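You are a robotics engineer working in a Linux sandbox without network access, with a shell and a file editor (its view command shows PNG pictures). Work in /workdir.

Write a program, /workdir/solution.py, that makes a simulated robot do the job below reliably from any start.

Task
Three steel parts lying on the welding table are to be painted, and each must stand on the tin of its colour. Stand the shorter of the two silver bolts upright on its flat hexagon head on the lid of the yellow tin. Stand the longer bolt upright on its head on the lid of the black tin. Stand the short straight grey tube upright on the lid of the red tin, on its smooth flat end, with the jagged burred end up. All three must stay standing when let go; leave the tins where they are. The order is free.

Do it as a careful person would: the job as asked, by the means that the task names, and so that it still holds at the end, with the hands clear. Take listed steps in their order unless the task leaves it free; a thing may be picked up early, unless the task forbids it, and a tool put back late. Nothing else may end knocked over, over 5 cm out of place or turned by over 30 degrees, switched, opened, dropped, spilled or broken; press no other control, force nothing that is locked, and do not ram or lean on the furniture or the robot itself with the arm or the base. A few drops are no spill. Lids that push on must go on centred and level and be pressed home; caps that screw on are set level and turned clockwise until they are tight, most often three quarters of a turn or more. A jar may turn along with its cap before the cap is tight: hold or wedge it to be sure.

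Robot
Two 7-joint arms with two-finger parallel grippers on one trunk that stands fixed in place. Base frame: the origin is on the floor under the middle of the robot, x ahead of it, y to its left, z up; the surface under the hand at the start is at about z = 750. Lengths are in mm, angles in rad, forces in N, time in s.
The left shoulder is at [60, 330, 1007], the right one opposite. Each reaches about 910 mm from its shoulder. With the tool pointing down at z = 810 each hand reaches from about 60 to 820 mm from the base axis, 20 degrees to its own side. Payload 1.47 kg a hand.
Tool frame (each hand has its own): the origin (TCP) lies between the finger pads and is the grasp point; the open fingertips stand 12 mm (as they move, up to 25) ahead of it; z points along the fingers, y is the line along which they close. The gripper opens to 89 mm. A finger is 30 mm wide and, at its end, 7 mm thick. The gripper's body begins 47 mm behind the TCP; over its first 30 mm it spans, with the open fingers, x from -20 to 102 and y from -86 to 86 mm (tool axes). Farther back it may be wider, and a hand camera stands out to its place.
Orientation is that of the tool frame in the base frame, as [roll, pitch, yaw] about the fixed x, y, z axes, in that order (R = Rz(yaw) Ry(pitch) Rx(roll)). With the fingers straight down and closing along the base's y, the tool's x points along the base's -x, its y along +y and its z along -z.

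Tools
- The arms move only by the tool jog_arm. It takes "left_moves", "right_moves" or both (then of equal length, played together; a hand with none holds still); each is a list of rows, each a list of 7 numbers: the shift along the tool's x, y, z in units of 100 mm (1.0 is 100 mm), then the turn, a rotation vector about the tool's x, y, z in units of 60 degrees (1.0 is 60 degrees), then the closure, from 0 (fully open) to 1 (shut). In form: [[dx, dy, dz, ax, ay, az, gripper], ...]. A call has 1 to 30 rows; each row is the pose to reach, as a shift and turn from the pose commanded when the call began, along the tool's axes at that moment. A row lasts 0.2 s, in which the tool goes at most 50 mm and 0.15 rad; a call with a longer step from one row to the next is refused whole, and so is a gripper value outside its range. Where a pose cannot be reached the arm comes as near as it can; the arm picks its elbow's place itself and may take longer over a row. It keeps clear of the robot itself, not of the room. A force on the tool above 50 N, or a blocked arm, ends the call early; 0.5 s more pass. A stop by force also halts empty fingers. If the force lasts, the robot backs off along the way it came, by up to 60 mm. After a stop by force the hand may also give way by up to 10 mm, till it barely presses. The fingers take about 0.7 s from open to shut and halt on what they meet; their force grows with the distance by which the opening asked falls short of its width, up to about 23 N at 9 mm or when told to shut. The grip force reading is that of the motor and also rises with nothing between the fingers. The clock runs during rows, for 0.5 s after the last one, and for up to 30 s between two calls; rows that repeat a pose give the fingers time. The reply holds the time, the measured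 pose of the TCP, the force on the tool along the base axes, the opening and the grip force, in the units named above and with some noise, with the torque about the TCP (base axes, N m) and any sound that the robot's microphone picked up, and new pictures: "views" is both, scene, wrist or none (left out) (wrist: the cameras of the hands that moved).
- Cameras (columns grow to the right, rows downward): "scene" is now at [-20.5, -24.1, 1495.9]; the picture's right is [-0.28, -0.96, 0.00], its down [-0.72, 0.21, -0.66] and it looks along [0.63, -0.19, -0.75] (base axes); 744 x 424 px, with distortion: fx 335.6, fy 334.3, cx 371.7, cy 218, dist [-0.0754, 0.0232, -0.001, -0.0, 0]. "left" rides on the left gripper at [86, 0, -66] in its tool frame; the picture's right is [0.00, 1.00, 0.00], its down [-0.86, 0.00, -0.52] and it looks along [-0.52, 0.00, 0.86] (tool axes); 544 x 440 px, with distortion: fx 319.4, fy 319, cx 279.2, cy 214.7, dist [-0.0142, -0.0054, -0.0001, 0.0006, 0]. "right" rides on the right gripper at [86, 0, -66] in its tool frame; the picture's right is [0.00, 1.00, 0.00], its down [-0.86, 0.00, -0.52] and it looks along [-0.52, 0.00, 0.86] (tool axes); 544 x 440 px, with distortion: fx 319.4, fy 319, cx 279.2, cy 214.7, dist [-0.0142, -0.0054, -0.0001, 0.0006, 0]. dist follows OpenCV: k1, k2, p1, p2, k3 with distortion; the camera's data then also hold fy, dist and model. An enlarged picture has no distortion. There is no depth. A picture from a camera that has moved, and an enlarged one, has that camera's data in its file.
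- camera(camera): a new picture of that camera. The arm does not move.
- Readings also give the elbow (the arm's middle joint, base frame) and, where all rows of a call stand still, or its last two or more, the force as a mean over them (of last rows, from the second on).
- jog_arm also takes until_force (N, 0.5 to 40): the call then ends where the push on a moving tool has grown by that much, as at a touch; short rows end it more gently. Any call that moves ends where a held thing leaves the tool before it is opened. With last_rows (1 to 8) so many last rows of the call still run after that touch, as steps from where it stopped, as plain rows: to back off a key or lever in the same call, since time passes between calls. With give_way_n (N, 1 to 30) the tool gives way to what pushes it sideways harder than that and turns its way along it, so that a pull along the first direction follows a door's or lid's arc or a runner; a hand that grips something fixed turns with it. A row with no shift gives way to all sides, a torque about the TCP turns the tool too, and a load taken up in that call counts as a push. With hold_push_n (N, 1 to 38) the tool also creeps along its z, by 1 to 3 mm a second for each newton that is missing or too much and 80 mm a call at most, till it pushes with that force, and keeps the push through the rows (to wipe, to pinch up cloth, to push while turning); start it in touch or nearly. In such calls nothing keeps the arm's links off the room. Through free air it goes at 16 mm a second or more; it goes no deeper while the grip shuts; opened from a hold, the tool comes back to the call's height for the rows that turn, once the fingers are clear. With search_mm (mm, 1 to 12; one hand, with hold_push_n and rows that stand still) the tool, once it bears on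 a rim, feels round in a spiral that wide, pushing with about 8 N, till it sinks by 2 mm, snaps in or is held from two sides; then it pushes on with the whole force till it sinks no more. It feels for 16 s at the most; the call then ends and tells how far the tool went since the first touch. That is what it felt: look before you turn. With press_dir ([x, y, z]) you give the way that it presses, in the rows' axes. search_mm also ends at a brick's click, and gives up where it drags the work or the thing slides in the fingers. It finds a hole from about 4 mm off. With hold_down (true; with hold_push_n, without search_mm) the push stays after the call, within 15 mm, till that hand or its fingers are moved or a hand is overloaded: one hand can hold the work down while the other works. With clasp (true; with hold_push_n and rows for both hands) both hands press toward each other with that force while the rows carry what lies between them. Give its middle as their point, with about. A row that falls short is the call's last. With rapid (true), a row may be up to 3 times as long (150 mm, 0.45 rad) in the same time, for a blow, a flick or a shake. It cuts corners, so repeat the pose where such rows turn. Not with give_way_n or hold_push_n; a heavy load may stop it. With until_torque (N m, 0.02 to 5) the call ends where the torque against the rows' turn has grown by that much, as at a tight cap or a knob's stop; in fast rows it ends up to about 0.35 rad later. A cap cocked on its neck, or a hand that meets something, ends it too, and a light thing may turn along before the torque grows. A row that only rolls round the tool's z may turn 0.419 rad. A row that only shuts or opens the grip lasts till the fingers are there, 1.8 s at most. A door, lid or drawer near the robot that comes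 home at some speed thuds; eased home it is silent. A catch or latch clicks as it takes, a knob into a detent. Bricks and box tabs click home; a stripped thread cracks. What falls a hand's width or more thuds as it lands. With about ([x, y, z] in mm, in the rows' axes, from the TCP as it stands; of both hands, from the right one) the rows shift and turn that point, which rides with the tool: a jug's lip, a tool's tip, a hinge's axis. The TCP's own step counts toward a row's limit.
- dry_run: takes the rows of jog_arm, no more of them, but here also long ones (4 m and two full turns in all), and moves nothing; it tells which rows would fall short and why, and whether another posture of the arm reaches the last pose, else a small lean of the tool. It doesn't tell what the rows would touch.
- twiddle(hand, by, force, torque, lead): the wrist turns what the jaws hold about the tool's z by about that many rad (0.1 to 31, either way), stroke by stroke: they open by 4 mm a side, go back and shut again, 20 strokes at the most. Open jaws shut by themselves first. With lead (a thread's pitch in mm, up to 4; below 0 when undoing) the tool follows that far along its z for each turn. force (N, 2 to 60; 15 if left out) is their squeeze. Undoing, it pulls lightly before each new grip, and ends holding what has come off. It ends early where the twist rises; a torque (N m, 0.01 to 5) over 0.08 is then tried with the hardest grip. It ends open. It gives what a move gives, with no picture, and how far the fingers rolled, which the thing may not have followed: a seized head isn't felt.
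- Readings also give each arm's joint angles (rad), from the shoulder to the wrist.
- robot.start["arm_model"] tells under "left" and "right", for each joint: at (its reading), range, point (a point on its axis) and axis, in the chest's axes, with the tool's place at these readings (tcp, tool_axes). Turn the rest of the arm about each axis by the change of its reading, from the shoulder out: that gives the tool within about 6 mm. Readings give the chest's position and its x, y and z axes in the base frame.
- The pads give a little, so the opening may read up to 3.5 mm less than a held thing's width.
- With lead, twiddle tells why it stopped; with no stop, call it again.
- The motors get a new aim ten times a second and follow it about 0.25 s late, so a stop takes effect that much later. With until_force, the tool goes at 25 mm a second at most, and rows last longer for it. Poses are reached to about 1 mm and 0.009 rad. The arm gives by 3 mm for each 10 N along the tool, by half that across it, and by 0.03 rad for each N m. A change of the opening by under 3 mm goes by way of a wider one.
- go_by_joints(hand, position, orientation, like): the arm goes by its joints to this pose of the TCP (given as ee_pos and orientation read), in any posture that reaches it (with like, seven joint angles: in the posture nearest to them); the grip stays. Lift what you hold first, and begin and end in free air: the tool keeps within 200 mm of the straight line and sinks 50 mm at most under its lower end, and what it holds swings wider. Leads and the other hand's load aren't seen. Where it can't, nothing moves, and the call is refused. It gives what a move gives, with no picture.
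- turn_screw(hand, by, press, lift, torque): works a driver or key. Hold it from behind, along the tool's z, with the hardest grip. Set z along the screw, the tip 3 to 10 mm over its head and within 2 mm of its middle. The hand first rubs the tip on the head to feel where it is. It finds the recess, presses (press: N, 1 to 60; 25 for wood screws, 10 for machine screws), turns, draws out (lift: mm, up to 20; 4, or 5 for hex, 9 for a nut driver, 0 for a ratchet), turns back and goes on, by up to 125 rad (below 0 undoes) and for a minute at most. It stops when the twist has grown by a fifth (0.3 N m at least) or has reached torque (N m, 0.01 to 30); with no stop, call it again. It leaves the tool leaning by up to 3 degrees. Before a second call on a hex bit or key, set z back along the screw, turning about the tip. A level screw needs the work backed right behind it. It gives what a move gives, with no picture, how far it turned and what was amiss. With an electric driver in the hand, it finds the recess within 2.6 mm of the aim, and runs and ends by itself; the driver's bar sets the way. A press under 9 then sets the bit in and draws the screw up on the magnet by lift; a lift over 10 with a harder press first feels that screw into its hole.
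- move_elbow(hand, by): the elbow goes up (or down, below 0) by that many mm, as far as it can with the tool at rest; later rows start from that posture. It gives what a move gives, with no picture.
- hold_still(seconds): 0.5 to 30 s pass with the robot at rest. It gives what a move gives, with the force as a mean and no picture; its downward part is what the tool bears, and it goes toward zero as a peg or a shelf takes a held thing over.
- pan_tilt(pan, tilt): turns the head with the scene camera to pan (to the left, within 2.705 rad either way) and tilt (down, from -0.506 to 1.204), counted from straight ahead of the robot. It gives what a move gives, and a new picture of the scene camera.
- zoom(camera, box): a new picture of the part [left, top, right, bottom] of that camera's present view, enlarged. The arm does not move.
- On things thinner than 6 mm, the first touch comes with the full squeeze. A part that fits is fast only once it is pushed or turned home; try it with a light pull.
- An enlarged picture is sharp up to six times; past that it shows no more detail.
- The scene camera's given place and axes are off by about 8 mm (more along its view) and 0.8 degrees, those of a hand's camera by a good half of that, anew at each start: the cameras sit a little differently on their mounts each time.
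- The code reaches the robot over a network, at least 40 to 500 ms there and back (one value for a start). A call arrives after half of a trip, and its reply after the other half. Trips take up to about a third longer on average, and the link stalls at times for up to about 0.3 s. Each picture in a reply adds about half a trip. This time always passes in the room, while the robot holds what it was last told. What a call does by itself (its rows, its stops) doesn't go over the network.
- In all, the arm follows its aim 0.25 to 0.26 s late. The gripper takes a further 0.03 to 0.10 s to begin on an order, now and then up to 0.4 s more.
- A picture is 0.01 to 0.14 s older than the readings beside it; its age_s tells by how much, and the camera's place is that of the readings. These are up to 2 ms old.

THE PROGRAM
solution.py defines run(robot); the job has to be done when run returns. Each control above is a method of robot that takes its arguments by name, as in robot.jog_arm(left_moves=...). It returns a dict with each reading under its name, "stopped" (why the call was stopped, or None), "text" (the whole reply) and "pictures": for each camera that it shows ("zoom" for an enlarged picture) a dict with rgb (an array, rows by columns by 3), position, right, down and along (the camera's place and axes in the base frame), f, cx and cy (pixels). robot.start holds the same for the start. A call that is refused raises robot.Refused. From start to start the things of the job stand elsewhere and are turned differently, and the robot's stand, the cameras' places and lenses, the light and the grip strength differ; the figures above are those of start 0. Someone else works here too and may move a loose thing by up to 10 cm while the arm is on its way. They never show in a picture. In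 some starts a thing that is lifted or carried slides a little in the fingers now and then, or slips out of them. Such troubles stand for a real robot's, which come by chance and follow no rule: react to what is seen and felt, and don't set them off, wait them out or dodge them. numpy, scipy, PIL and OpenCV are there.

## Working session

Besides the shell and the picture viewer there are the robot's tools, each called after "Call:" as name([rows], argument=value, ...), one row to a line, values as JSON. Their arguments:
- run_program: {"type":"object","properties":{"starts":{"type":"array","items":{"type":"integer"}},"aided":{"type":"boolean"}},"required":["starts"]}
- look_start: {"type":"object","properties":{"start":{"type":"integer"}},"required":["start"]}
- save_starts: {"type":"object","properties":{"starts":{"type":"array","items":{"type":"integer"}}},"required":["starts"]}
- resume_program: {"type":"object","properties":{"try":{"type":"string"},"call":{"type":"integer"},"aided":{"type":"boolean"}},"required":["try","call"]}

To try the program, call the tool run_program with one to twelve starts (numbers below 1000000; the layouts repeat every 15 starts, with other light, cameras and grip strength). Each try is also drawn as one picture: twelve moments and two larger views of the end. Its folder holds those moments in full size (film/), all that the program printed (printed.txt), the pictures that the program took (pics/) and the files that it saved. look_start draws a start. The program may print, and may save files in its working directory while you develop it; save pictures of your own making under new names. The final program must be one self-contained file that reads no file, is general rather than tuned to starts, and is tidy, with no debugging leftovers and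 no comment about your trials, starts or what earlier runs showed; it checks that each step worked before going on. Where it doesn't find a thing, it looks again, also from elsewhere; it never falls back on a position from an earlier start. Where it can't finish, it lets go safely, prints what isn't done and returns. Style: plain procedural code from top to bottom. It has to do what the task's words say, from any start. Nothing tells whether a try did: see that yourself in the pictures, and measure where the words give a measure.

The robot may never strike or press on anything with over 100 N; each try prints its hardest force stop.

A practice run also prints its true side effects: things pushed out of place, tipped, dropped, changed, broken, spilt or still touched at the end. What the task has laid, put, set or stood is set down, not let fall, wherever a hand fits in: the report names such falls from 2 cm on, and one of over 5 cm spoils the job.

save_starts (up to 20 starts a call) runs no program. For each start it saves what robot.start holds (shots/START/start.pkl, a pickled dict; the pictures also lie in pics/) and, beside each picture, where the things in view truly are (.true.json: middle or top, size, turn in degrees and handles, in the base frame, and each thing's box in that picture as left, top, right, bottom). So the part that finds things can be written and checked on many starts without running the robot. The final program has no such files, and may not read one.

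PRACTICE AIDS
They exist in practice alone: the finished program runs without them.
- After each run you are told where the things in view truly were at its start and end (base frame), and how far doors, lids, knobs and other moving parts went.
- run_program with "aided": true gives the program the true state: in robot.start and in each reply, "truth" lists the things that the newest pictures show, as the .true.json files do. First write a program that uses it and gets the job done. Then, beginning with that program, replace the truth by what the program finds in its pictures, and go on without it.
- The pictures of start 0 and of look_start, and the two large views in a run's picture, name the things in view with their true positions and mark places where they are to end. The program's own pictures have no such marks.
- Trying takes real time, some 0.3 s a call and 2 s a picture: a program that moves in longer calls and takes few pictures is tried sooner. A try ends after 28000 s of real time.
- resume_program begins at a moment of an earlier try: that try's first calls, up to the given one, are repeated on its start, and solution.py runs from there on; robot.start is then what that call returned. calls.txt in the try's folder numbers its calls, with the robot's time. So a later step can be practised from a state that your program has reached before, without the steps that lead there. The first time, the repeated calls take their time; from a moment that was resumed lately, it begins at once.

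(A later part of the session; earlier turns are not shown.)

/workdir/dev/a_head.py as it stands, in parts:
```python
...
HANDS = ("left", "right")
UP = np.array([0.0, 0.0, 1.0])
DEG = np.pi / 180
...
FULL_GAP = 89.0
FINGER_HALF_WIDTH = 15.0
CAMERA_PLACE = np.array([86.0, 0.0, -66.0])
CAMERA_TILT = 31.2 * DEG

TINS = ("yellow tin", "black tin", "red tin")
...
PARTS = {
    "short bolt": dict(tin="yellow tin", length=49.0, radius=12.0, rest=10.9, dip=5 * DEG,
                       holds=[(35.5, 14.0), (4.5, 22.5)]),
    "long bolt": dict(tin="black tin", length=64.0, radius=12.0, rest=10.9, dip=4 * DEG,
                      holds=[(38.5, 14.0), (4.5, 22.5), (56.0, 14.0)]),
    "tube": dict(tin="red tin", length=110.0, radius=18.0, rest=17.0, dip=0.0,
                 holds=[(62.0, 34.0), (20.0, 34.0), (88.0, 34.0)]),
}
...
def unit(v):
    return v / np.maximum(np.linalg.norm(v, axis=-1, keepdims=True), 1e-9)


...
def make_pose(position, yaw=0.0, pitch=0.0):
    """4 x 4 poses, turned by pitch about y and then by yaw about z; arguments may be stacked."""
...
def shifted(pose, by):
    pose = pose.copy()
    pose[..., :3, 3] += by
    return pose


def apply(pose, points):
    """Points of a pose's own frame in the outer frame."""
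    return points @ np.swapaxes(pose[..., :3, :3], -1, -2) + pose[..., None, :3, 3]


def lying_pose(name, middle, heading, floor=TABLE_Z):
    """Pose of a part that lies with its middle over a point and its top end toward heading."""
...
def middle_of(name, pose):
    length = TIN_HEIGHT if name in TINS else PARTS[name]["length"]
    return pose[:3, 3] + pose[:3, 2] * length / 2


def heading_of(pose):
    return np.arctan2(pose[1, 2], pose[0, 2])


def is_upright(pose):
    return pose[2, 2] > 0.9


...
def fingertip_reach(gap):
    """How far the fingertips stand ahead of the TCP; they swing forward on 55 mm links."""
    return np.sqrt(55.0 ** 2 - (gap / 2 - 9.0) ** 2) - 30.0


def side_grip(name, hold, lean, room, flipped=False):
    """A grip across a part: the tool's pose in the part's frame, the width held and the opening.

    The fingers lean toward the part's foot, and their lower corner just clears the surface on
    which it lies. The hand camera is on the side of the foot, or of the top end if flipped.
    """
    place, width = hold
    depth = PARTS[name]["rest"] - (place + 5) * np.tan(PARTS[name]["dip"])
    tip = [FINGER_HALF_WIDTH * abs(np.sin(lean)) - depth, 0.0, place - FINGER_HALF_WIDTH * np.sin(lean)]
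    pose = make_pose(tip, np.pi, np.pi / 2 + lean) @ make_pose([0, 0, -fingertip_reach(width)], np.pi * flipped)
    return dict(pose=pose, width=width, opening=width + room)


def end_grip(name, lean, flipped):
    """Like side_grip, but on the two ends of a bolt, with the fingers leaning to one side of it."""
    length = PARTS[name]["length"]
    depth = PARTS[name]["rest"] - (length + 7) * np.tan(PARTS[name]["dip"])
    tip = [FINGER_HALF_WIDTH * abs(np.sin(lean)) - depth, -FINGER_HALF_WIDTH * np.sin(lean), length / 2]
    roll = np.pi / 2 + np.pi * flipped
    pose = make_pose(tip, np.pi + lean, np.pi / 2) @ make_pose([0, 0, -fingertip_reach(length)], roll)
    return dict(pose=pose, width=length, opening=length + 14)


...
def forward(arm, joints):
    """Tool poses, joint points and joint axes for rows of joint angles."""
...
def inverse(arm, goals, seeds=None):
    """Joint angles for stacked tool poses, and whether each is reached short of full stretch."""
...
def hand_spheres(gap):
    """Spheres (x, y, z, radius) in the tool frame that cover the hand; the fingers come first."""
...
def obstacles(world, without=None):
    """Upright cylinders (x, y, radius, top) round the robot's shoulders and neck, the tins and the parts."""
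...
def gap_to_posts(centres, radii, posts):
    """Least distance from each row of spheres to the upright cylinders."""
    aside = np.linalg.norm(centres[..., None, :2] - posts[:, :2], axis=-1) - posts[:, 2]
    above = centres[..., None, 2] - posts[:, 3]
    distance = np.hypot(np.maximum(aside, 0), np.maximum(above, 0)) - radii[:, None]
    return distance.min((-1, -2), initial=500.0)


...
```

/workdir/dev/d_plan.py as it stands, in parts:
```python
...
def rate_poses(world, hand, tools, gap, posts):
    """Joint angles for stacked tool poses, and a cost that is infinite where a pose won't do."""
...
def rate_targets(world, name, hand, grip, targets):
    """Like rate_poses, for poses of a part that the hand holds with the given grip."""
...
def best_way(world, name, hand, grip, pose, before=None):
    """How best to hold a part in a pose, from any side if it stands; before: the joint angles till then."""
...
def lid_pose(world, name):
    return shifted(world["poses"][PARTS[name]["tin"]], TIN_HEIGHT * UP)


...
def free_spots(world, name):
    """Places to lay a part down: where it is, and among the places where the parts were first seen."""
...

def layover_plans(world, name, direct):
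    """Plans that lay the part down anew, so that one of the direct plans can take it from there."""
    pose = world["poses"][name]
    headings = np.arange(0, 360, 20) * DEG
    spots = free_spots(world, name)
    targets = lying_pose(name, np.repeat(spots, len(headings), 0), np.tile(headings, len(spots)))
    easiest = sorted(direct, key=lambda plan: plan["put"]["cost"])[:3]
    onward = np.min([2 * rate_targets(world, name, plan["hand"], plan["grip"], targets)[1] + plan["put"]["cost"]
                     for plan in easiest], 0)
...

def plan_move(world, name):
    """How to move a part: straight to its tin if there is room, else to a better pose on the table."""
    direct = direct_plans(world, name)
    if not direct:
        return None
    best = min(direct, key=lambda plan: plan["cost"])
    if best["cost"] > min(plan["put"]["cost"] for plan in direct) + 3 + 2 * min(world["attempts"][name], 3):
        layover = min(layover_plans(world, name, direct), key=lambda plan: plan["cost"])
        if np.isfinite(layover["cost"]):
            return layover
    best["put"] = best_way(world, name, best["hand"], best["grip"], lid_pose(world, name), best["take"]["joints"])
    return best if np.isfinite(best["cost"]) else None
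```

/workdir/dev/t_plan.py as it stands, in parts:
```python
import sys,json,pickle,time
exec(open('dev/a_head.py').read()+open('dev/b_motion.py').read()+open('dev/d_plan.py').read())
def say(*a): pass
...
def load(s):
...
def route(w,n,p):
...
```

View /workdir/pics/m.png

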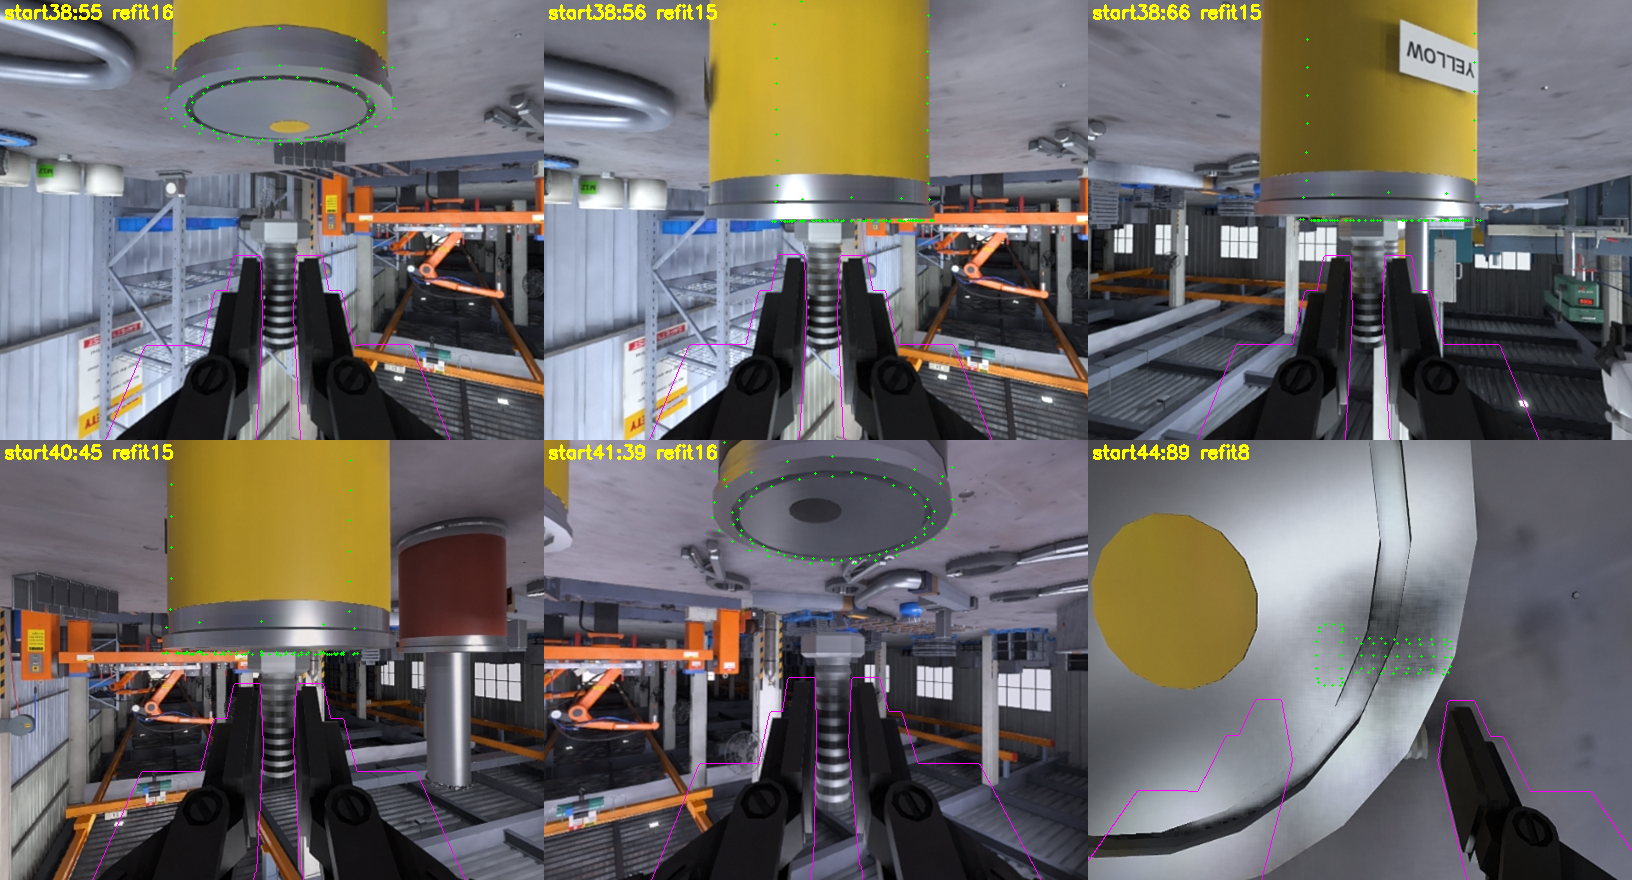

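```bash
cd /workdir; cp -r dev old/dev_007; grep -h -E 'LOST|== PLAN' runs/00[67]*/log.txt | grep -B1 LOST | grep -v '^--' | cut -c8-120 | paste - - | sed 's/== PLAN//; s/cost [0-9.]*//' ; grep NONE /tmp/mc.txt | head -50
```

```text
 short bolt right STAND lean 44 w14  [ 554 -138] -40 -> [863 -96] up lid	LOST short bolt [ 566. -148.  919.]
 short bolt right STAND lean 44 w14  [ 505 -159] -153 -> [863 -96] up lid	LOST short bolt [ 778. -124.  999.]
 tube right STAND lean 44 w34  [366 180] -179 -> [547 192] up lid	LOST tube [351. 180. 840.]
 tube left lay lean -20 w34  [315 231] -179 -> [375 171] -140	LOST tube [372. 168. 819.]
 long bolt left lay lean -20 w14  [562 -52] 0 -> [502 -52] 80	LOST long bolt [502. -48. 820.]
 long bolt left STAND lean 44 w14  [517 -45] 107 -> [869 100] up lid	LOST long bolt [515. -31. 920.]
 long bolt left STAND lean 31 w14  [519  36] 126 -> [869 100] up lid	LOST long bolt [512.  45. 902.]
 short bolt right lay lean 0 w14  [ 555 -191] 0 -> [ 555 -191] -40	LOST short bolt [ 567. -192.  818.]
 short bolt right STAND lean 44 w14  [ 555 -191] -40 -> [669 -69] up lid	LOST short bolt [ 567. -203.  900.]
 tube left STAND lean 44 w34  [461 130] -179 -> [616 163] up lid	LOST tube [452. 132. 927.]
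 short bolt left lay lean -20 w14  [ 455 -141] 0 -> [402 -61] -100	LOST short bolt [404. -76. 820.]
 short bolt right STAND lean 44 w14  [402 -61] -100 -> [ 817 -127] up lid	LOST short bolt [397. -76. 919.]
 long bolt right lay lean -20 w14  [462  -1] 0 -> [402  -1] -80	LOST long bolt [464.  -1. 820.]
 tube right STAND lean 44 w34  [365 179] -179 -> [511 127] up lid	LOST tube [353. 178. 909.]
 short bolt right STAND lean 44 w14  [ 555 -141] -40 -> [873 -90] up lid	LOST short bolt [ 568. -152.  880.]
 tube left STAND lean 38 w34  [465 183] 179 -> [661 293] up lid	LOST tube [516. 205. 922.]
 short bolt right STAND lean 31 w14  [ 555 -190] 0 -> [ 773 -190] up lid	LOST short bolt [639. -80. 952.]
 short bolt right STAND lean 44 w14  [ 444 -129] -59 -> [ 788 -122] up lid	LOST short bolt [ 455. -147.  909.]
 short bolt right STAND lean 44 w14  [ 451 -144] -64 -> [ 788 -122] up lid	LOST short bolt [ 557. -221.  936.]
 long bolt right STAND lean 31 w14  [512 -49] 0 -> [ 639 -187] up lid	LOST long bolt [522. -51. 901.]
 long bolt right STAND lean 31 w14  [514 -51] 2 -> [ 639 -187] up lid	LOST long bolt [527. -52. 901.]
 long bolt left lay lean 0 w14  [630  64] 1 -> [562  61] -80	LOST long bolt [634.  62. 817.]
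 long bolt left STAND lean 31 w14  [702  23] 83 -> [830 -38] up lid	LOST long bolt [709.  43. 904.]
 short bolt left STAND lean 44 w14  [492 -81] 40 -> [ 693 -143] up lid	LOST short bolt [ 667. -123.  932.]
 short bolt left lay lean 0 w49  [ 626 -139] -115 -> [ 552 -141] -120	LOST short bolt [ 625. -139.  918.]
7 long bolt yellow tin [864. -34.] at 100 head -11 rel 249 gap 2 NONE
2 long bolt black tin [756. -34.] at 307 head 94 rel 147 gap 11 NONE
7 long bolt black tin [740. 109.] at 315 head 99 rel 143 gap 5 NONE
0 long bolt black tin [749.  -1.] at 28 head 77 rel 49 gap 6 NONE
3 long bolt black tin [840.  26.] at 250 head 111 rel 222 gap 10 NONE
2 long bolt red tin [721. 307.] at 350 head -91 rel 280 gap 10 NONE
6 short bolt yellow tin [691. -89.] at 95 head 35 rel 300 gap 1 NONE
1 tube yellow tin [ 766. -169.] at 348 head -60 rel 312 gap 7 NONE
13 short bolt yellow tin [ 820. -190.] at 293 head 98 rel 165 gap 7 NONE
10 tube red tin [826. 134.] at 61 head 14 rel 313 gap 3 NONE
14 tube red tin [823. 202.] at 357 head -48 rel 316 gap 6 NONE
4 short bolt yellow tin [ 932. -105.] at 57 head 151 rel 94 gap 12 NONE
0 tube yellow tin [914. -11.] at 60 head 57 rel 357 gap 7 NONE
9 short bolt yellow tin [ 872. -126.] at 1 head -101 rel 258 gap 4 NONE
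11 short bolt yellow tin [ 869. -140.] at 346 head -103 rel 271 gap 9 NONE
10 long bolt black tin [687.  92.] at 35 head 164 rel 129 gap 5 NONE
13 tube red tin [769. -17.] at 280 head -46 rel 34 gap 10 NONE
13 long bolt yellow tin [ 758. -186.] at 243 head 9 rel 126 gap 10 NONE
1 long bolt black tin [ 862. -124.] at 284 head 81 rel 158 gap 3 NONE
1 long bolt black tin [ 892. -100.] at 313 head -179 rel 228 gap 4 NONE
9 short bolt yellow tin [ 861. -185.] at 308 head 1 rel 53 gap 7 NONE
8 short bolt yellow tin [744. -84.] at 106 head 130 rel 24 gap 10 NONE
5 short bolt black tin [695. 106.] at 319 head -24 rel 17 gap 10 NONE
1 tube black tin [787. -22.] at 155 head -125 rel 80 gap 2 NONE
4 short bolt yellow tin [ 944. -212.] at 310 head -104 rel 306 gap 5 NONE
6 long bolt black tin [757. -82.] at 196 head -151 rel 14 gap 9 NONE
11 short bolt yellow tin [749. -82.] at 144 head -27 rel 188 gap 6 NONE
1 tube black tin [ 893. -128.] at 302 head -11 rel 48 gap 9 NONE
13 long bolt black tin [ 702. -138.] at 39 head 91 rel 52 gap 10 NONE
12 tube red tin [671. 343.] at 69 head 6 rel 296 gap 2 NONE
14 long bolt red tin [809. 199.] at 354 head -28 rel 338 gap 2 NONE
6 short bolt black tin [886.  -5.] at 49 head -173 rel 138 gap 7 NONE
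3 short bolt yellow tin [690.  -6.] at 70 head -152 rel 138 gap 3 NONE
5 tube red tin [834.  85.] at 324 head -36 rel 0 gap 7 NONE
7 short bolt red tin [709. 239.] at 314 head 7 rel 53 gap 7 NONE
6 long bolt black tin [892. -50.] at 9 head 107 rel 97 gap 4 NONE
9 short bolt red tin [439. 199.] at 136 head -85 rel 139 gap 3 NONE
13 tube yellow tin [722. -97.] at 160 head 55 rel 254 gap 10 NONE
13 tube red tin [811.  24.] at 313 head -172 rel 235 gap 11 NONE
5 tube red tin [809. 180.] at 29 head 145 rel 116 gap 2 NONE
11 short bolt yellow tin [760. -66.] at 129 head -14 rel 216 gap 6 NONE
3 long bolt black tin [932. 146.] at 36 head -147 rel 177 gap 4 NONE
10 short bolt yellow tin [647. -88.] at 135 head -114 rel 111 gap 9 NONE
6 short bolt yellow tin [ 763. -161.] at 353 head 67 rel 75 gap 10 NONE
10 tube red tin [866.  47.] at 351 head 43 rel 52 gap 5 NONE
4 short bolt yellow tin [ 967. -128.] at 23 head -22 rel 315 gap 7 NONE
4 long bolt black tin [778. 125.] at 252 head -57 rel 52 gap 11 NONE
2 short bolt yellow tin [814. -16.] at 115 head 79 rel 324 gap 12 NONE
7 long bolt black tin [737. 231.] at 53 head 74 rel 21 gap 9 NONE
1 long bolt black tin [904.  -0.] at 39 head -170 rel 151 gap 4 NONE
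```

```bash
cd /workdir; cat > dev/t_cases.py <<'E'
exec(open('dev/t_plan.py').read().split('if __name')[0])
def gap_of(w,n,p):
    L=PARTS[n]['length']; z=np.linspace(0,L,14); r=np.where(z<10,12,7) if n!='tube' else 17+0*z
    pts=apply(p,np.vstack([np.c_[0*z,f*r,z] for f in (-1,0,1)]))
    posts=obstacles(w,n); return (np.linalg.norm(pts[:,None,:2]-posts[:,:2],axis=2)-posts[:,2]).min()
def cases(seed,count):
    rng=np.random.default_rng(seed)
    for k in range(count):
        s=rng.integers(15); w=load(s)
        order=sorted(PARTS,key=lambda n:-w['poses'][PARTS[n]['tin']][0,3]); i=rng.integers(3); n=order[i]
        for m in order[:i]: w['poses'][m]=lid_pose(w,m)
        a=w['first places'][n]; b=w['first places'][PARTS[n]['tin']]
        c0=a+(b-a)*rng.uniform(0.3,1)+rng.normal(0,20,2); c=c0+rng.normal(0,45,2); h=rng.uniform(0,6.28)
        tins=np.array([w['poses'][t][:2,3] for t in TINS])
        for it in range(200):
            p=lying_pose(n,c,h)
            if gap_of(w,n,p)>0: break
            t=tins[np.argmin(np.linalg.norm(tins-c,axis=1))]; c=c+unit(c-t)*rng.uniform(0,14)+rng.normal(0,2,2); h+=rng.normal(0,.1)
        w['poses'][n]=p; w['attempts'][n]=2
        yield k,s,w,n,p
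E
cat > dev/t_fam.py <<'E'
exec(open('dev/t_cases.py').read())
def gen(name,hold,lean,room,flipped,tilt,skew):
    g=side_grip(name,hold,lean,room,flipped); place,width=hold
    R=np.eye(4); R[:3,:3]=Rotation.from_euler('zx',[tilt,skew]).as_matrix()
    T=make_pose([0,0,place]); lift=max(0,(g['opening']/2+7)*abs(np.sin(tilt))-(PARTS[name]['rest']-3)*(1-np.cos(tilt)))
    g['pose']=T@R@make_pose([lift/np.cos(tilt),0,0])@np.linalg.inv(T)@g['pose']
    g['opening']=width/np.cos(skew)+30*abs(np.tan(skew))+room
    return g
MORE={'short bolt':[(46,14.),(25,14.)],'long bolt':[(62,14.),(25,14.)],'tube':[(6,34.),(102,34.)]}
def family(n,kind):
    H=PARTS[n]['holds']+(MORE[n] if 'h' in kind else [])
    L=(0,-20,20,-36,36,-50,50)+((-60,60) if 'l' in kind else ())
    tl=(0,)+(((-18,18) if n=='tube' else (-14,14)) if 't' in kind else ())
    sk=(0,)+((-30,30) if 's' in kind else ())
    G=[gen(n,h,l*DEG,10. if 'n' in kind else 14.,f,t*DEG,s*DEG) for h,l,f,t,s in itertools.product(H,L,(0,1),tl,sk)]
    if n!='tube': G+=[end_grip(n,l*DEG,f) for l in (-22,22,-38,38)+((0,-50,50,-60,60) if 'l' in kind else ()) for f in (0,1)]
    return G
def feas(w,n,p,G):
    posts=obstacles(w,n); free=0
    for o in sorted({round(g['opening'],1) for g in G}):
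        T=p@np.array([g['pose'] for g in G if round(g['opening'],1)==o]); S=hand_spheres(o); C=apply(T,S[:,:3])
        T=T[(gap_to_posts(C,S[:,3],posts)>0)&((C[:,10:,2]-S[10:,3]).min(1)>750)]; free+=len(T)
        if len(T):
            for h in HANDS:
                if np.isfinite(rate_poses(w,h,T,o,posts)[1]).any(): return 'ok'
    return 'reach' if free else 'room'
if __name__=='__main__':
  kinds=['','l','lhn','lhnt','lhns','lhnts']; F={(n,k):family(n,k) for n in PARTS for k in kinds}; C={k:Counter() for k in kinds}
  for k,s,w,n,p in cases(1,300):
    r=feas(w,n,p,F[n,''])
    res=[r]+[('ok' if r=='ok' else feas(w,n,p,F[n,kind])) for kind in kinds[1:]]
    for kind,x in zip(kinds,res): C[kind][x]+=1
    if res[-1]!='ok': print(k,s,n,middle_of(n,p)[:2].round(),round(heading_of(p)/DEG),'gap %.0f'%gap_of(w,n,p),res[-1])
  for k in kinds: print(k,C[k])
E
time python3 dev/t_fam.py
```

```text
44 4 long bolt [724. 199.] -41 gap 10 room
48 3 long bolt [957. 135.] 141 gap 34 reach
56 1 short bolt [ 731. -145.] 98 gap 3 reach
91 4 long bolt [831. 130.] 113 gap 2 reach
106 11 short bolt [802. -68.] 5 gap 6 room
110 4 short bolt [ 968. -141.] -101 gap 16 reach
149 14 short bolt [ 751. -164.] 58 gap 8 reach
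171 4 long bolt [751. 143.] 23 gap 4 reach
173 14 short bolt [ 745. -167.] 69 gap 9 reach
180 7 short bolt [ 906. -131.] 36 gap 1 reach
181 6 short bolt [ 651. -187.] 112 gap 5 room
234 2 short bolt [1015.  -60.] -137 gap 103 reach
235 11 short bolt [874. -79.] 0 gap 9 reach
260 7 short bolt [ 932. -130.] 5 gap 3 reach
275 0 short bolt [ 824. -139.] 113 gap 0 room
280 5 long bolt [661. 139.] 53 gap 2 room
283 1 short bolt [ 729. -124.] -61 gap 4 reach
 Counter({'ok': 256, 'room': 23, 'reach': 21})
l Counter({'ok': 256, 'room': 23, 'reach': 21})
lhn Counter({'ok': 262, 'reach': 20, 'room': 18})
lhnt Counter({'ok': 277, 'reach': 17, 'room': 6})
lhns Counter({'ok': 270, 'reach': 16, 'room': 14})
lhnts Counter({'ok': 283, 'reach': 12, 'room': 5})
real	0m15.836s
user	0m15.764s
sys	0m0.172s
```

```bash
cd /workdir; cat > dev/t_fam2.py <<'E'
exec(open('dev/t_fam.py').read().split('if __name')[0])
def hand_spheres(gap):
    tip, y = fingertip_reach(gap), gap / 2
    half = np.array([[-10, y + 2.5, tip - 4, 5.5], [10, y + 2.5, tip - 4, 5.5], [-10, y + 5.5, tip - 23, 6.5],[10, y + 5.5, tip - 23, 6.5],
                     [0, y + 5, tip - 45, 17], [0, y + 18, tip - 65, 21], [0, y / 2 + 45, -70, 22],
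                     [0, 25, -72, 32], [0, 20, -105, 40]])
    middle = [[0, 0, -145, 46], [0, 0, -190, 48], [0, 0, -240, 52], [88, 0, -74, 25], [62, 0, -105, 16]]
    return np.vstack([np.stack([half, half * [1, -1, 1, 1]], 1).reshape(-1, 4), middle])
kinds=['','t','nt','hnt','lhnt','lhnts']; F={(n,k):family(n,k) for n in PARTS for k in kinds}; C={k:Counter() for k in kinds}
for k,s,w,n,p in cases(1,300):
    r=feas(w,n,p,F[n,''])
    res=[r]+[('ok' if r=='ok' else feas(w,n,p,F[n,kind])) for kind in kinds[1:]]
    for kind,x in zip(kinds,res): C[kind][x]+=1
    if res[-1]!='ok': print(k,s,n,middle_of(n,p)[:2].round(),round(heading_of(p)/DEG),'gap %.0f'%gap_of(w,n,p),res[-1])
for k in kinds: print(k,C[k])
E
time python3 dev/t_fam2.py; ls runs/007_start44/film runs/007_start44 | head -40
```

```text
44 4 long bolt [724. 199.] -41 gap 10 room
48 3 long bolt [957. 135.] 141 gap 34 reach
56 1 short bolt [ 731. -145.] 98 gap 3 reach
91 4 long bolt [831. 130.] 113 gap 2 reach
106 11 short bolt [802. -68.] 5 gap 6 room
110 4 short bolt [ 968. -141.] -101 gap 16 reach
149 14 short bolt [ 751. -164.] 58 gap 8 reach
171 4 long bolt [751. 143.] 23 gap 4 reach
173 14 short bolt [ 745. -167.] 69 gap 9 reach
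180 7 short bolt [ 906. -131.] 36 gap 1 reach
181 6 short bolt [ 651. -187.] 112 gap 5 room
234 2 short bolt [1015.  -60.] -137 gap 103 reach
235 11 short bolt [874. -79.] 0 gap 9 reach
260 7 short bolt [ 932. -130.] 5 gap 3 reach
275 0 short bolt [ 824. -139.] 113 gap 0 room
280 5 long bolt [661. 139.] 53 gap 2 room
283 1 short bolt [ 729. -124.] -61 gap 4 reach
 Counter({'ok': 256, 'room': 23, 'reach': 21})
t Counter({'ok': 269, 'reach': 19, 'room': 12})
nt Counter({'ok': 269, 'reach': 20, 'room': 11})
hnt Counter({'ok': 277, 'reach': 18, 'room': 5})
lhnt Counter({'ok': 277, 'reach': 18, 'room': 5})
lhnts Counter({'ok': 283, 'reach': 12, 'room': 5})
runs/007_start44:
calls.txt
film
film.png
log.txt
pics
printed.txt
rec.pkl
solution.py

runs/007_start44/film:
00_0s.png
01_20s.png
02_40s.png
03_65s.png
04_94s.png
05_112s.png
06_143s.png
07_172s.png
08_219s.png
09_274s.png
10_324s.png
11_392s.png
real	0m16.478s
user	0m16.428s
sys	0m0.141s
```

View /workdir/runs/007_start44/film.png

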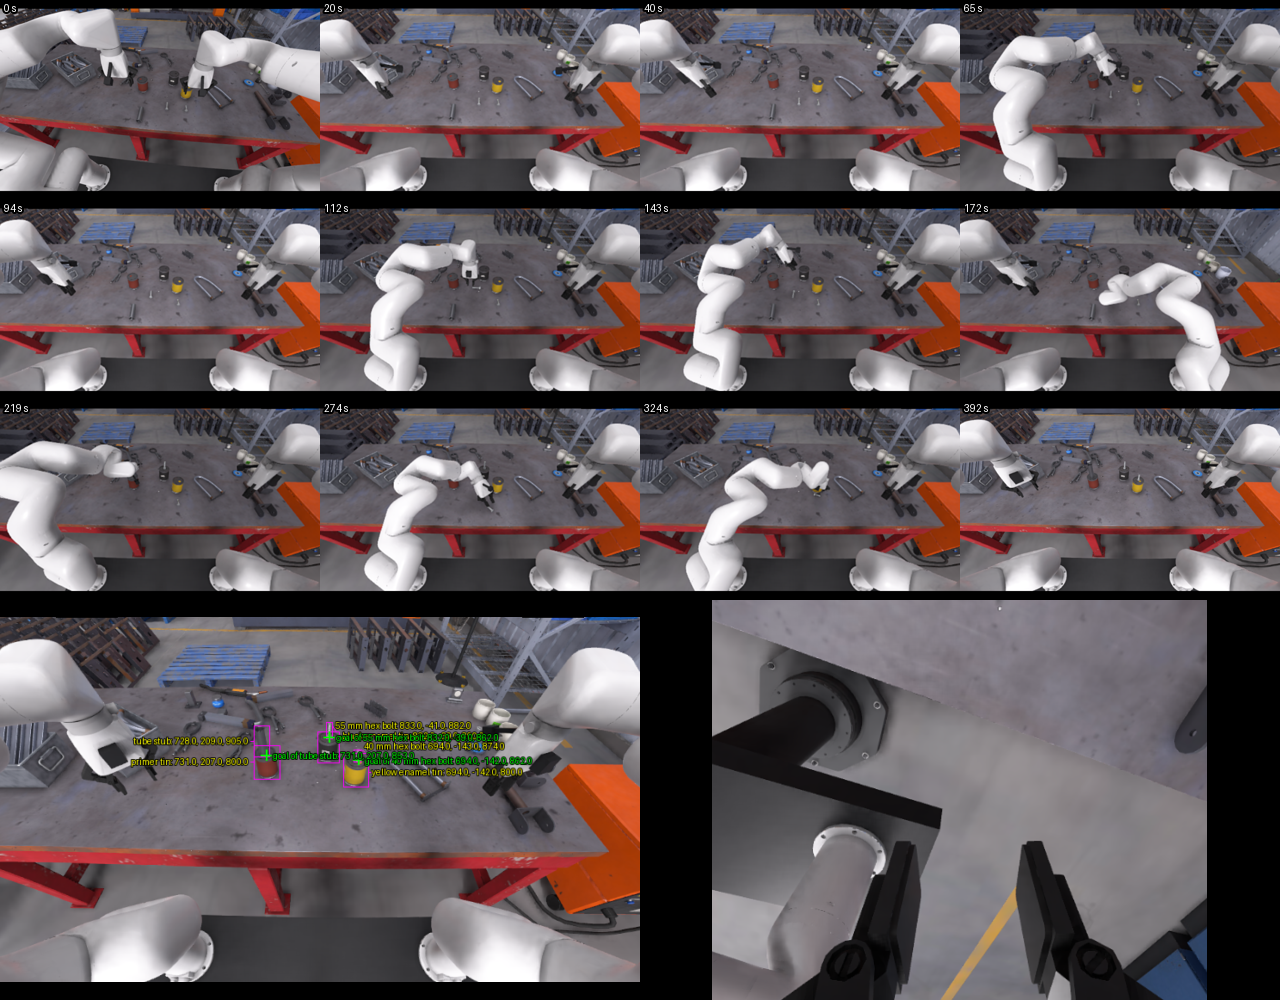

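```bash
cd /workdir; python3 - <<'E'
import re
def sub(f,a,b):
    s=open(f).read(); assert s.count(a)==1,(f,a,s.count(a)); open(f,'w').write(s.replace(a,b))
f='dev/a_head.py'
sub(f,'holds=[(35.5, 14.0), (4.5, 22.5)]','holds=[(35.5, 14.0), (4.5, 22.5), (45.0, 14.0)]')
sub(f,'(56.0, 14.0)]','(60.0, 14.0)]')
sub(f,'holds=[(62.0, 34.0), (20.0, 34.0), (88.0, 34.0)]','holds=[(62.0, 34.0), (28.0, 34.0), (96.0, 34.0), (10.0, 34.0)]')
s=open(f).read()
a=s.index('def side_grip'); b=s.index('def end_grip')
s=s[:a]+'''def side_grip(name, hold, lean, room, flipped=False, tilt=0.0):
    """A grip across a part: the tool's pose in the part's frame, the width held and the opening.

    The fingers lean toward the part's foot and tilt round its axis, and their lowest corner just
    clears the surface on which it lies. The hand camera is on the foot's side, unless flipped.
    """
    place, width = hold
    height = PARTS[name]["rest"] - (place + 5) * np.tan(PARTS[name]["dip"])
    depth = height / np.cos(tilt) - ((width + room) / 2 + FINGER_THICKNESS) * abs(np.tan(tilt))
    tip = [FINGER_HALF_WIDTH * abs(np.sin(lean)) - depth, 0.0, place - FINGER_HALF_WIDTH * np.sin(lean)]
    pose = (make_pose([0, 0, 0], tilt) @ make_pose(tip, np.pi, np.pi / 2 + lean)
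            @ make_pose([0, 0, -fingertip_reach(width)], np.pi * flipped))
    return dict(pose=pose, width=width, opening=width + room)


'''+s[b:]
s=s.replace('FINGER_HALF_WIDTH = 15.0\n','FINGER_HALF_WIDTH = 15.0\nFINGER_THICKNESS = 7.0\n')
open(f,'w').write(s)

f='dev/d_plan.py'
s=open(f).read()
a=s.index('def layover_plans'); b=s.index('def plan_move')
s=s[:a]+'''def all_grips(name, upright):
    """The grips with which a part can be shifted, from the surest to the most awkward."""
    sides, leans = (False, True), np.array([0, -20, 20, -36, 36, -50, 50]) * DEG
    tilts = [0.0] if upright else np.array([0, -1, 1]) * (22 if name == "tube" else 14) * DEG
    grips = [side_grip(name, hold, lean, 10.0 if tilt else 14.0, flipped, tilt)
             for tilt, hold, lean, flipped in itertools.product(tilts, PARTS[name]["holds"], leans, sides)]
    if name != "tube" and not upright:
        grips += [end_grip(name, 0.7 * lean, flipped) for lean, flipped in itertools.product(leans, sides)]
    return grips


def layover_plans(world, name, direct):
    """Plans that lay the part down anew, if possible so that one of the direct plans can take it from there."""
    pose = world["poses"][name]
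    headings = np.arange(0, 360, 20) * DEG
    spots = free_spots(world, name)
    targets = lying_pose(name, np.repeat(spots, len(headings), 0), np.tile(headings, len(spots)))
    easiest = sorted(direct, key=lambda plan: plan["put"]["cost"])[:3]
    onward = np.min([2 * rate_targets(world, name, plan["hand"], plan["grip"], targets)[1] + plan["put"]["cost"]
                     for plan in easiest], 0, initial=60.0)
    onward += np.linalg.norm((targets - pose) / [2, 2, 2, 100], axis=(1, 2))

    plans = []
    for (rank, grip), hand in itertools.product(enumerate(all_grips(name, is_upright(pose))), HANDS):
        take = best_way(world, name, hand, grip, pose)
        plans.append(dict(hand=hand, grip=grip, take=take, cost=take["cost"] + min(rank / 5, 3 + rank / 40)))
        if sum(plan["take"]["cost"] < 2 for plan in plans) >= 12:
            break
    plans = sorted(plans, key=lambda plan: plan["cost"])[:12]
    for plan in plans:
        joints, cost = rate_targets(world, name, plan["hand"], plan["grip"], targets)
        cost += onward + 0.4 * np.linalg.norm(joints - plan["take"]["joints"], axis=1)
        best = np.argmin(cost)
        plan["put"] = dict(pose=targets[best], joints=joints[best])
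        plan["cost"] += cost[best]
    return plans


'''+s[b:]
open(f,'w').write(s)
E
cat > dev/t_mc2.py <<'E'
exec(open('dev/t_fam.py').read().split('if __name')[0])
F={n:family(n,'') for n in PARTS}; C=Counter()
for k,s,w,n,p in cases(1,300):
    if k%2!=int(sys.argv[1]) or gap_of(w,n,p)>12: continue
    t0=time.time(); pl=plan_move(w,n)
    head='%d %d %s %s %d gap %.0f'%(k,s,n,middle_of(n,p)[:2].round(),round(heading_of(p)/DEG),gap_of(w,n,p))
    if pl is None: print(head,'NONE',feas(w,n,p,all_grips(n,False)),flush=True); continue
    g=pl['grip']
    print(head,pl['hand'][0],'STAND' if is_upright(pl['put']['pose']) else 'lay','w%d o%d z%d'%(g['width'],g['opening']-g['width'],g['pose'][2,3]),'c %.1f/%.1f'%(pl['take']['cost'],pl['cost']),route(w,n,pl),'%.0fs'%(time.time()-t0),flush=True)
E
export OMP_NUM_THREADS=1 OPENBLAS_NUM_THREADS=1; (timeout 570 python3 dev/t_mc2.py 0 > /tmp/mc0.txt &  timeout 570 python3 dev/t_mc2.py 1 > /tmp/mc1.txt; wait); cat /tmp/mc0.txt /tmp/mc1.txt | sort -n | head -70
```

```text
0 7 long bolt [759. 136.] -63 gap 5 l lay w14 o10 z60 c 6.1/13.8 NO ROUTE 5s
4 8 short bolt [ 761. -254.] 18 gap 10 r lay w22 o14 z1 c 9.3/15.0 okTrue lvl (919, 80, 14, 0, 0.12, 0.86) zmax 919 edge 272 5s
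5 12 short bolt [ 553. -151.] -136 gap 1 r STAND w14 o26 z42 c 3.1/3.1 okTrue lvl (918, 0, 28, 0, 0.11, 0.34) zmax 932 edge 307 0s
8 13 long bolt [ 588. -242.] -179 gap 5 r lay w14 o14 z65 c 0.3/6.0 okTrue lvl (919, 60, 12, 0, 0.13, -0.31) zmax 918 edge 183 5s
9 14 long bolt [749. -23.] 177 gap 9 r lay w14 o10 z41 c 0.7/7.5 okTrue lvl (922, 0, 8, 0, 0.09, 1.04) zmax 922 edge 268 4s
12 8 long bolt [732.  11.] 94 gap 2 l lay w14 o10 z60 c 3.7/9.9 okTrue lvl (919, 0, 7, 0, 0.11, 0.56) zmax 919 edge 266 4s
13 9 short bolt [ 764. -177.] -118 gap 2 r STAND w14 o26 z42 c 2.9/2.9 okTrue lvl (938, 0, 21, 0, 0.11, 0.86) zmax 938 edge 492 0s
18 13 long bolt [ 717. -188.] 33 gap 0 NONE room
21 4 tube [598. 208.] -75 gap 1 l lay w34 o14 z24 c 0.0/4.1 okTrue lvl (918, 0, 7, 0, 0.08, 0.77) zmax 918 edge 125 4s
23 1 tube [577. 258.] 167 gap 10 l lay w34 o14 z6 c 4.5/11.3 okTrue lvl (918, 80, 11, 0, 0.08, 1.47) zmax 918 edge 322 6s
24 4 tube [759. 119.] -156 gap 2 l lay w34 o10 z33 c 13.3/20.2 okTrue lvl (907, 0, 9, 0, 0.07, 0.82) zmax 907 edge 298 5s
28 3 short bolt [682. -11.] -8 gap 6 l lay w49 o14 z24 c 9.6/18.4 okTrue lvl (920, 80, 14, 0, 0.07, 1.32) zmax 919 edge 161 4s
31 10 short bolt [ 672. -204.] -78 gap 4 r STAND w14 o26 z42 c 3.2/3.2 okTrue lvl (918, 0, 22, 0, 0.09, 1.02) zmax 932 edge 390 0s
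32 14 short bolt [ 625. -118.] 121 gap 2 r lay w14 o14 z48 c 2.6/6.9 okTrue lvl (919, 60, 3, 0, 0.05, 1.11) zmax 918 edge 256 5s
33 1 short bolt [ 612. -172.] -17 gap 3 r lay w22 o14 z1 c 3.3/8.2 okTrue lvl (919, 0, 12, 0, 0.12, 0.74) zmax 919 edge 265 5s
38 13 tube [648.  70.] 179 gap 4 r STAND w34 o26 z68 c 0.0/0.0 okTrue lvl (938, 0, 23, 0, 0.08, 0.44) zmax 958 edge 339 0s
44 4 long bolt [724. 199.] -41 gap 10 NONE room
45 11 tube [686. 145.] -122 gap 2 l lay w34 o14 z99 c 10.8/16.3 okTrue lvl (918, 80, 7, 0, 0.05, 1.14) zmax 918 edge 254 5s
50 9 tube [433.  60.] 29 gap 4 l lay w34 o14 z58 c 0.0/2.3 okTrue lvl (918, 60, 10, 0, 0.08, 0.84) zmax 918 edge 120 2s
52 2 tube [599. 274.] -75 gap 9 l lay w34 o14 z99 c 2.3/7.0 okTrue lvl (898, 0, 6, 0, 0.08, 1.01) zmax 898 edge 187 5s
53 13 tube [688. 106.] -84 gap 1 l lay w34 o14 z6 c 2.9/9.2 okTrue lvl (918, 0, 12, 0, 0.09, 1.02) zmax 918 edge 216 5s
54 9 long bolt [482. -89.] -42 gap 6 r lay w22 o14 z1 c 0.0/4.6 okTrue lvl (919, 0, 11, 0, 0.1, 0.92) zmax 919 edge 162 3s
55 12 short bolt [ 666. -154.] 21 gap 2 r lay w14 o10 z45 c 7.8/16.2 okTrue lvl (919, 80, 16, 0, 0.07, 1.28) zmax 919 edge 270 5s
56 1 short bolt [ 731. -145.] 98 gap 3 NONE reach
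57 13 long bolt [ 558. -188.] -147 gap 7 r STAND w14 o26 z45 c 3.6/3.6 okTrue lvl (918, 0, 30, 0, 0.1, 0.2) zmax 935 edge 243 0s
59 0 short bolt [748. -60.] 103 gap 12 r lay w22 o10 z-1 c 8.3/15.3 okTrue lvl (925, 100, 11, 0, 0.09, 1.12) zmax 924 edge 289 4s
60 10 long bolt [578.  15.] -62 gap 10 l lay w64 o14 z32 c 5.5/12.7 okTrue lvl (918, 20, 6, 0, 0.07, 0.61) zmax 917 edge 274 5s
61 14 long bolt [725. -84.] 119 gap 2 l lay w14 o14 z63 c 4.6/9.8 okTrue lvl (919, 80, 6, 0, 0.13, 0.58) zmax 918 edge 260 4s
67 9 long bolt [616. -82.] -115 gap 9 l lay w22 o14 z1 c 0.0/5.7 okTrue lvl (919, 80, 10, 0, 0.1, 1.04) zmax 919 edge 179 4s
68 9 short bolt [ 762. -151.] 132 gap 1 r lay w14 o10 z48 c 11.2/20.1 okTrue lvl (922, 80, 13, 0, 0.09, 0.53) zmax 937 edge 184 4s
70 0 tube [698. 175.] -89 gap 7 r lay w34 o10 z99 c 0.7/9.7 okTrue lvl (907, 0, 10, 0, 0.17, 0.42) zmax 906 edge 150 5s
72 12 short bolt [ 544. -108.] -51 gap 6 r lay w22 o14 z1 c 4.8/9.2 okTrue lvl (919, 0, 10, 0, 0.1, 0.98) zmax 919 edge 272 5s
74 9 long bolt [522. -61.] -104 gap 6 l lay w22 o14 z-1 c 2.2/7.0 okTrue lvl (920, 0, 7, 0, 0.06, 0.82) zmax 919 edge 172 5s
75 0 tube [728. 293.] 75 gap 2 l STAND w34 o26 z66 c 3.6/4.6 NO ROUTE 0s
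76 2 tube [587. 243.] -154 gap 3 l STAND w34 o26 z68 c 0.0/0.0 okTrue lvl (938, 0, 23, 0, 0.11, 0.51) zmax 958 edge 229 0s
77 6 tube [740. 321.] -34 gap 4 l lay w34 o14 z62 c 0.1/3.0 okTrue lvl (914, 0, 16, 0, 0.08, 0.7) zmax 914 edge 178 5s
79 14 long bolt [786. -70.] 122 gap 6 NONE room
80 1 long bolt [776. -94.] -157 gap 5 NONE reach
82 0 short bolt [793. -94.] 8 gap 1 r lay w22 o10 z1 c 6.0/14.7 okTrue lvl (924, 0, 23, 0, 0.45, 1.08) zmax 924 edge 224 4s
84 6 tube [570. 339.] 20 gap 5 l lay w34 o14 z58 c 1.5/4.2 okTrue lvl (918, 0, 9, 0, 0.13, 0.52) zmax 918 edge 182 3s
85 0 tube [681. 266.] 178 gap 7 l STAND w34 o26 z68 c 0.0/0.0 okTrue lvl (918, 0, 24, 0, 0.19, -0.14) zmax 958 edge 322 0s
86 9 long bolt [554. -55.] 110 gap 1 r STAND w14 o26 z43 c 3.1/4.1 okTrue lvl (919, 0, 21, 0, 0.08, 1.42) zmax 933 edge 271 0s
91 4 long bolt [831. 130.] 113 gap 2 NONE reach
92 6 long bolt [769. -31.] -156 gap 4 r lay w14 o14 z41 c 6.6/9.5 okTrue lvl (919, 0, 9, 0, 0.13, 0.46) zmax 918 edge 265 5s
98 5 short bolt [ 718. -116.] 6 gap 6 r lay w22 o14 z1 c 1.5/6.6 okTrue lvl (919, 0, 12, 0, 0.13, 0.83) zmax 919 edge 258 3s
102 9 tube [572.  65.] -178 gap 5 l lay w34 o14 z24 c 0.1/6.1 okTrue lvl (918, 40, 11, 0, 0.1, 0.98) zmax 918 edge 180 3s
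106 11 short bolt [802. -68.] 5 gap 6 NONE room
107 10 tube [708.  -3.] -114 gap 1 r lay w34 o10 z33 c 12.2/20.9 okTrue lvl (927, 40, 14, 0, 0.09, 0.47) zmax 928 edge 197 4s
111 4 long bolt [726. 221.] -160 gap 4 NONE room
115 0 tube [661. 188.] -145 gap 6 l STAND w34 o26 z68 c 0.0/0.0 okTrue lvl (938, 0, 22, 0, 0.11, 0.76) zmax 958 edge 305 0s
118 14 tube [756. 115.] 64 gap 6 l lay w34 o10 z24 c 0.0/7.0 okTrue lvl (927, 40, 12, 0, 0.11, 0.76) zmax 926 edge 225 5s
119 11 tube [590. 224.] 50 gap 2 r lay w34 o10 z2 c 8.4/16.1 okTrue lvl (926, 80, 12, 0, 0.2, -0.44) zmax 926 edge 163 6s
125 7 tube [721. 315.] 134 gap 2 l lay w34 o14 z9 c 9.2/16.6 okTrue lvl (914, 280, 14, 0, 0.04, 1.41) zmax 1094 edge 251 6s
126 1 long bolt [708. -73.] -134 gap 8 r lay w22 o10 z4 c 0.7/8.5 okTrue lvl (920, 0, 10, 0, 0.09, 0.8) zmax 920 edge 293 4s
128 4 tube [610.  87.] -96 gap 1 l STAND w34 o26 z68 c 0.4/0.4 okTrue lvl (938, 0, 20, 0, 0.08, 1.45) zmax 958 edge 204 0s
129 1 tube [642. 229.] -136 gap 2 l lay w34 o14 z58 c 0.8/4.1 okTrue lvl (918, 20, 11, 0, 0.04, 1.08) zmax 918 edge 274 4s
130 5 short bolt [ 733. -190.] -127 gap 12 r STAND w14 o26 z42 c 0.3/0.3 okTrue lvl (918, 0, 22, 0, 0.11, 0.65) zmax 932 edge 360 0s
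135 11 tube [640. 289.] -71 gap 2 l lay w34 o14 z58 c 0.4/2.7 okTrue lvl (918, 60, 11, 0, 0.07, 0.94) zmax 918 edge 178 3s
138 10 long bolt [603. -26.] -104 gap 7 l lay w14 o14 z38 c 2.0/3.2 okTrue lvl (915, 0, 7, 0, 0.07, 0.93) zmax 915 edge 273 5s
148 14 tube [671. 230.] 90 gap 0 l lay w34 o10 z99 c 4.1/11.2 okTrue lvl (927, 0, 8, 0, 0.07, 0.4) zmax 926 edge 179 5s
149 14 short bolt [ 751. -164.] 58 gap 8 NONE reach
153 7 tube [578. 218.] 18 gap 8 l lay w34 o14 z58 c 0.7/2.7 okTrue lvl (898, 0, 10, 0, 0.13, 0.55) zmax 898 edge 121 2s
154 1 short bolt [687. -79.] -79 gap 3 l lay w22 o14 z1 c 1.2/6.4 okTrue lvl (919, 60, 10, 0, 0.09, 1.02) zmax 919 edge 287 5s
157 11 tube [633. 279.] -133 gap 9 l lay w34 o14 z24 c 0.0/5.4 okTrue lvl (898, 40, 9, 0, 0.12, 1.01) zmax 898 edge 195 4s
158 11 short bolt [672. -38.] 49 gap 5 r lay w22 o14 z1 c 0.6/5.5 okTrue lvl (919, 0, 11, 0, 0.11, 0.77) zmax 919 edge 272 5s
159 7 tube [660. 390.] -52 gap 8 l lay w34 o14 z28 c 0.0/5.4 okTrue lvl (914, 80, 12, 0, 0.04, 0.91) zmax 914 edge 184 3s
166 10 tube [622. -50.] 63 gap 3 l lay w34 o10 z58 c 1.8/9.3 okTrue lvl (927, 40, 12, 0, 0.09, 0.73) zmax 926 edge 172 5s
167 8 short bolt [ 720. -138.] 132 gap 5 r STAND w14 o26 z43 c 5.6/6.1 okTrue lvl (917, 0, 22, 0, 0.1, 1.14) zmax 933 edge 346 0s
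168 0 tube [618.  42.] 116 gap 1 r lay w34 o14 z96 c 0.0/5.1 okTrue lvl (914, 0, 7, 0, 0.05, 1.03) zmax 914 edge 159 3s
170 13 short bolt [ 576. -199.] 122 gap 7 r lay w14 o10 z48 c 6.5/12.2 okTrue lvl (922, 0, 6, 0, 0.09, 0.51) zmax 922 edge 190 4s
```

```bash
cd /workdir; cat /tmp/mc0.txt /tmp/mc1.txt | wc -l; cat /tmp/mc0.txt /tmp/mc1.txt | sort -n | grep -E 'NONE|NO ROUTE|okFalse' | cut -c1-110
cat > /tmp/nr.py <<'E'
exec(open('dev/t_fam.py').read().split('if __name')[0])
for k,s,w,n,p in cases(1,300):
    if k not in (0,75): continue
    pl=plan_move(w,n); h=pl['hand']; g=pl['grip']; arm=w['arms'][h]
    print(k,{m:q[:3,3].round() for m,q in w['poses'].items()})
    for key in('take','put'):
        T=np.array([shifted(pl[key]['pose']@g['pose'],z*UP) for z in range(0,300,40)])
        q,ok=inverse(arm,T,np.tile(pl[key]['joints'],(len(T),1))); print(key,ok,q[0],q[4],np.linalg.norm(forward(arm,q)[1][:,5]-arm['points'][0],axis=1).round())
    print(arm['limits'])
E
python3 /tmp/nr.py
```

```text
131
0 7 long bolt [759. 136.] -63 gap 5 l lay w14 o10 z60 c 6.1/13.8 NO ROUTE 5s
18 13 long bolt [ 717. -188.] 33 gap 0 NONE room
44 4 long bolt [724. 199.] -41 gap 10 NONE room
56 1 short bolt [ 731. -145.] 98 gap 3 NONE reach
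75 0 tube [728. 293.] 75 gap 2 l STAND w34 o26 z66 c 3.6/4.6 NO ROUTE 0s
79 14 long bolt [786. -70.] 122 gap 6 NONE room
80 1 long bolt [776. -94.] -157 gap 5 NONE reach
91 4 long bolt [831. 130.] 113 gap 2 NONE reach
106 11 short bolt [802. -68.] 5 gap 6 NONE room
111 4 long bolt [726. 221.] -160 gap 4 NONE room
149 14 short bolt [ 751. -164.] 58 gap 8 NONE reach
171 4 long bolt [751. 143.] 23 gap 4 NONE room
173 14 short bolt [ 745. -167.] 69 gap 9 NONE reach
180 7 short bolt [ 906. -131.] 36 gap 1 NONE reach
181 6 short bolt [ 651. -187.] 112 gap 5 NONE room
206 14 long bolt [816.  37.] 91 gap 1 l lay w14 o10 z63 c 4.6/12.3 NO ROUTE 4s
235 11 short bolt [874. -79.] 0 gap 9 NONE reach
247 11 short bolt [ 824. -197.] 120 gap 6 NONE reach
249 14 long bolt [ 764. -105.] -160 gap 5 NONE reach
260 7 short bolt [ 932. -130.] 5 gap 3 NONE reach
275 0 short bolt [ 824. -139.] 113 gap 0 NONE room
278 12 short bolt [ 681. -127.] -138 gap 8 r lay w22 o10 z1 c 16.1/25.7 NO ROUTE 5s
280 5 long bolt [661. 139.] 53 gap 2 NONE room
283 1 short bolt [ 729. -124.] -61 gap 4 NONE room
286 14 long bolt [814.  45.] 70 gap 9 NONE reach
0 {'short bolt': array([873., -89., 850.]), 'yellow tin': array([873., -89., 750.]), 'long bolt': array([744., 164., 761.]), 'black tin': array([686., 162., 750.]), 'tube': array([520., 180., 767.]), 'red tin': array([658., 291., 750.])}
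take [ True  True False False False False False False] [ 0.37  1.18 -0.    0.77 -0.26  1.08 -0.63] [ 0.39  1.08 -0.07  0.51 -0.17  1.43 -0.72] [637. 639. 643. 649. 648. 645. 649. 649.]
put [ True  True  True  True  True  True  True  True] [ 0.54  0.7  -0.    1.64 -0.34  0.68 -0.61] [ 0.55  0.49  0.    1.51 -0.25  1.02 -0.73] [529. 530. 534. 542. 552. 565. 580. 597.]
[[-3.05 -2.02 -3.05 -0.05 -3.05 -1.66 -3.05]
 [ 3.05  2.06  3.05  3.16  3.05  3.11  3.05]]
75 {'short bolt': array([ 862., -101.,  850.]), 'yellow tin': array([ 862., -101.,  750.]), 'long bolt': array([530.,   0., 761.]), 'black tin': array([681., -37., 750.]), 'tube': array([714., 240., 767.]), 'red tin': array([765., 207., 750.])}
take [ True  True False False False False False False] [-0.14  1.2   0.    0.76  0.52  1.44 -2.1 ] [-0.18  1.13  0.13  0.45  0.41  1.75 -1.9 ] [638. 639. 642. 648. 649. 648. 647. 638.]
put [ True  True  True  True  True False False False] [ 0.46  0.89 -0.    1.14 -1.08  1.28 -1.21] [ 0.48  0.81  0.    0.87 -1.02  1.47 -1.5 ] [606. 609. 614. 622. 631. 642. 648. 645.]
[[-3.05 -2.02 -3.05 -0.05 -3.05 -1.66 -3.05]
 [ 3.05  2.06  3.05  3.16  3.05  3.11  3.05]]
```

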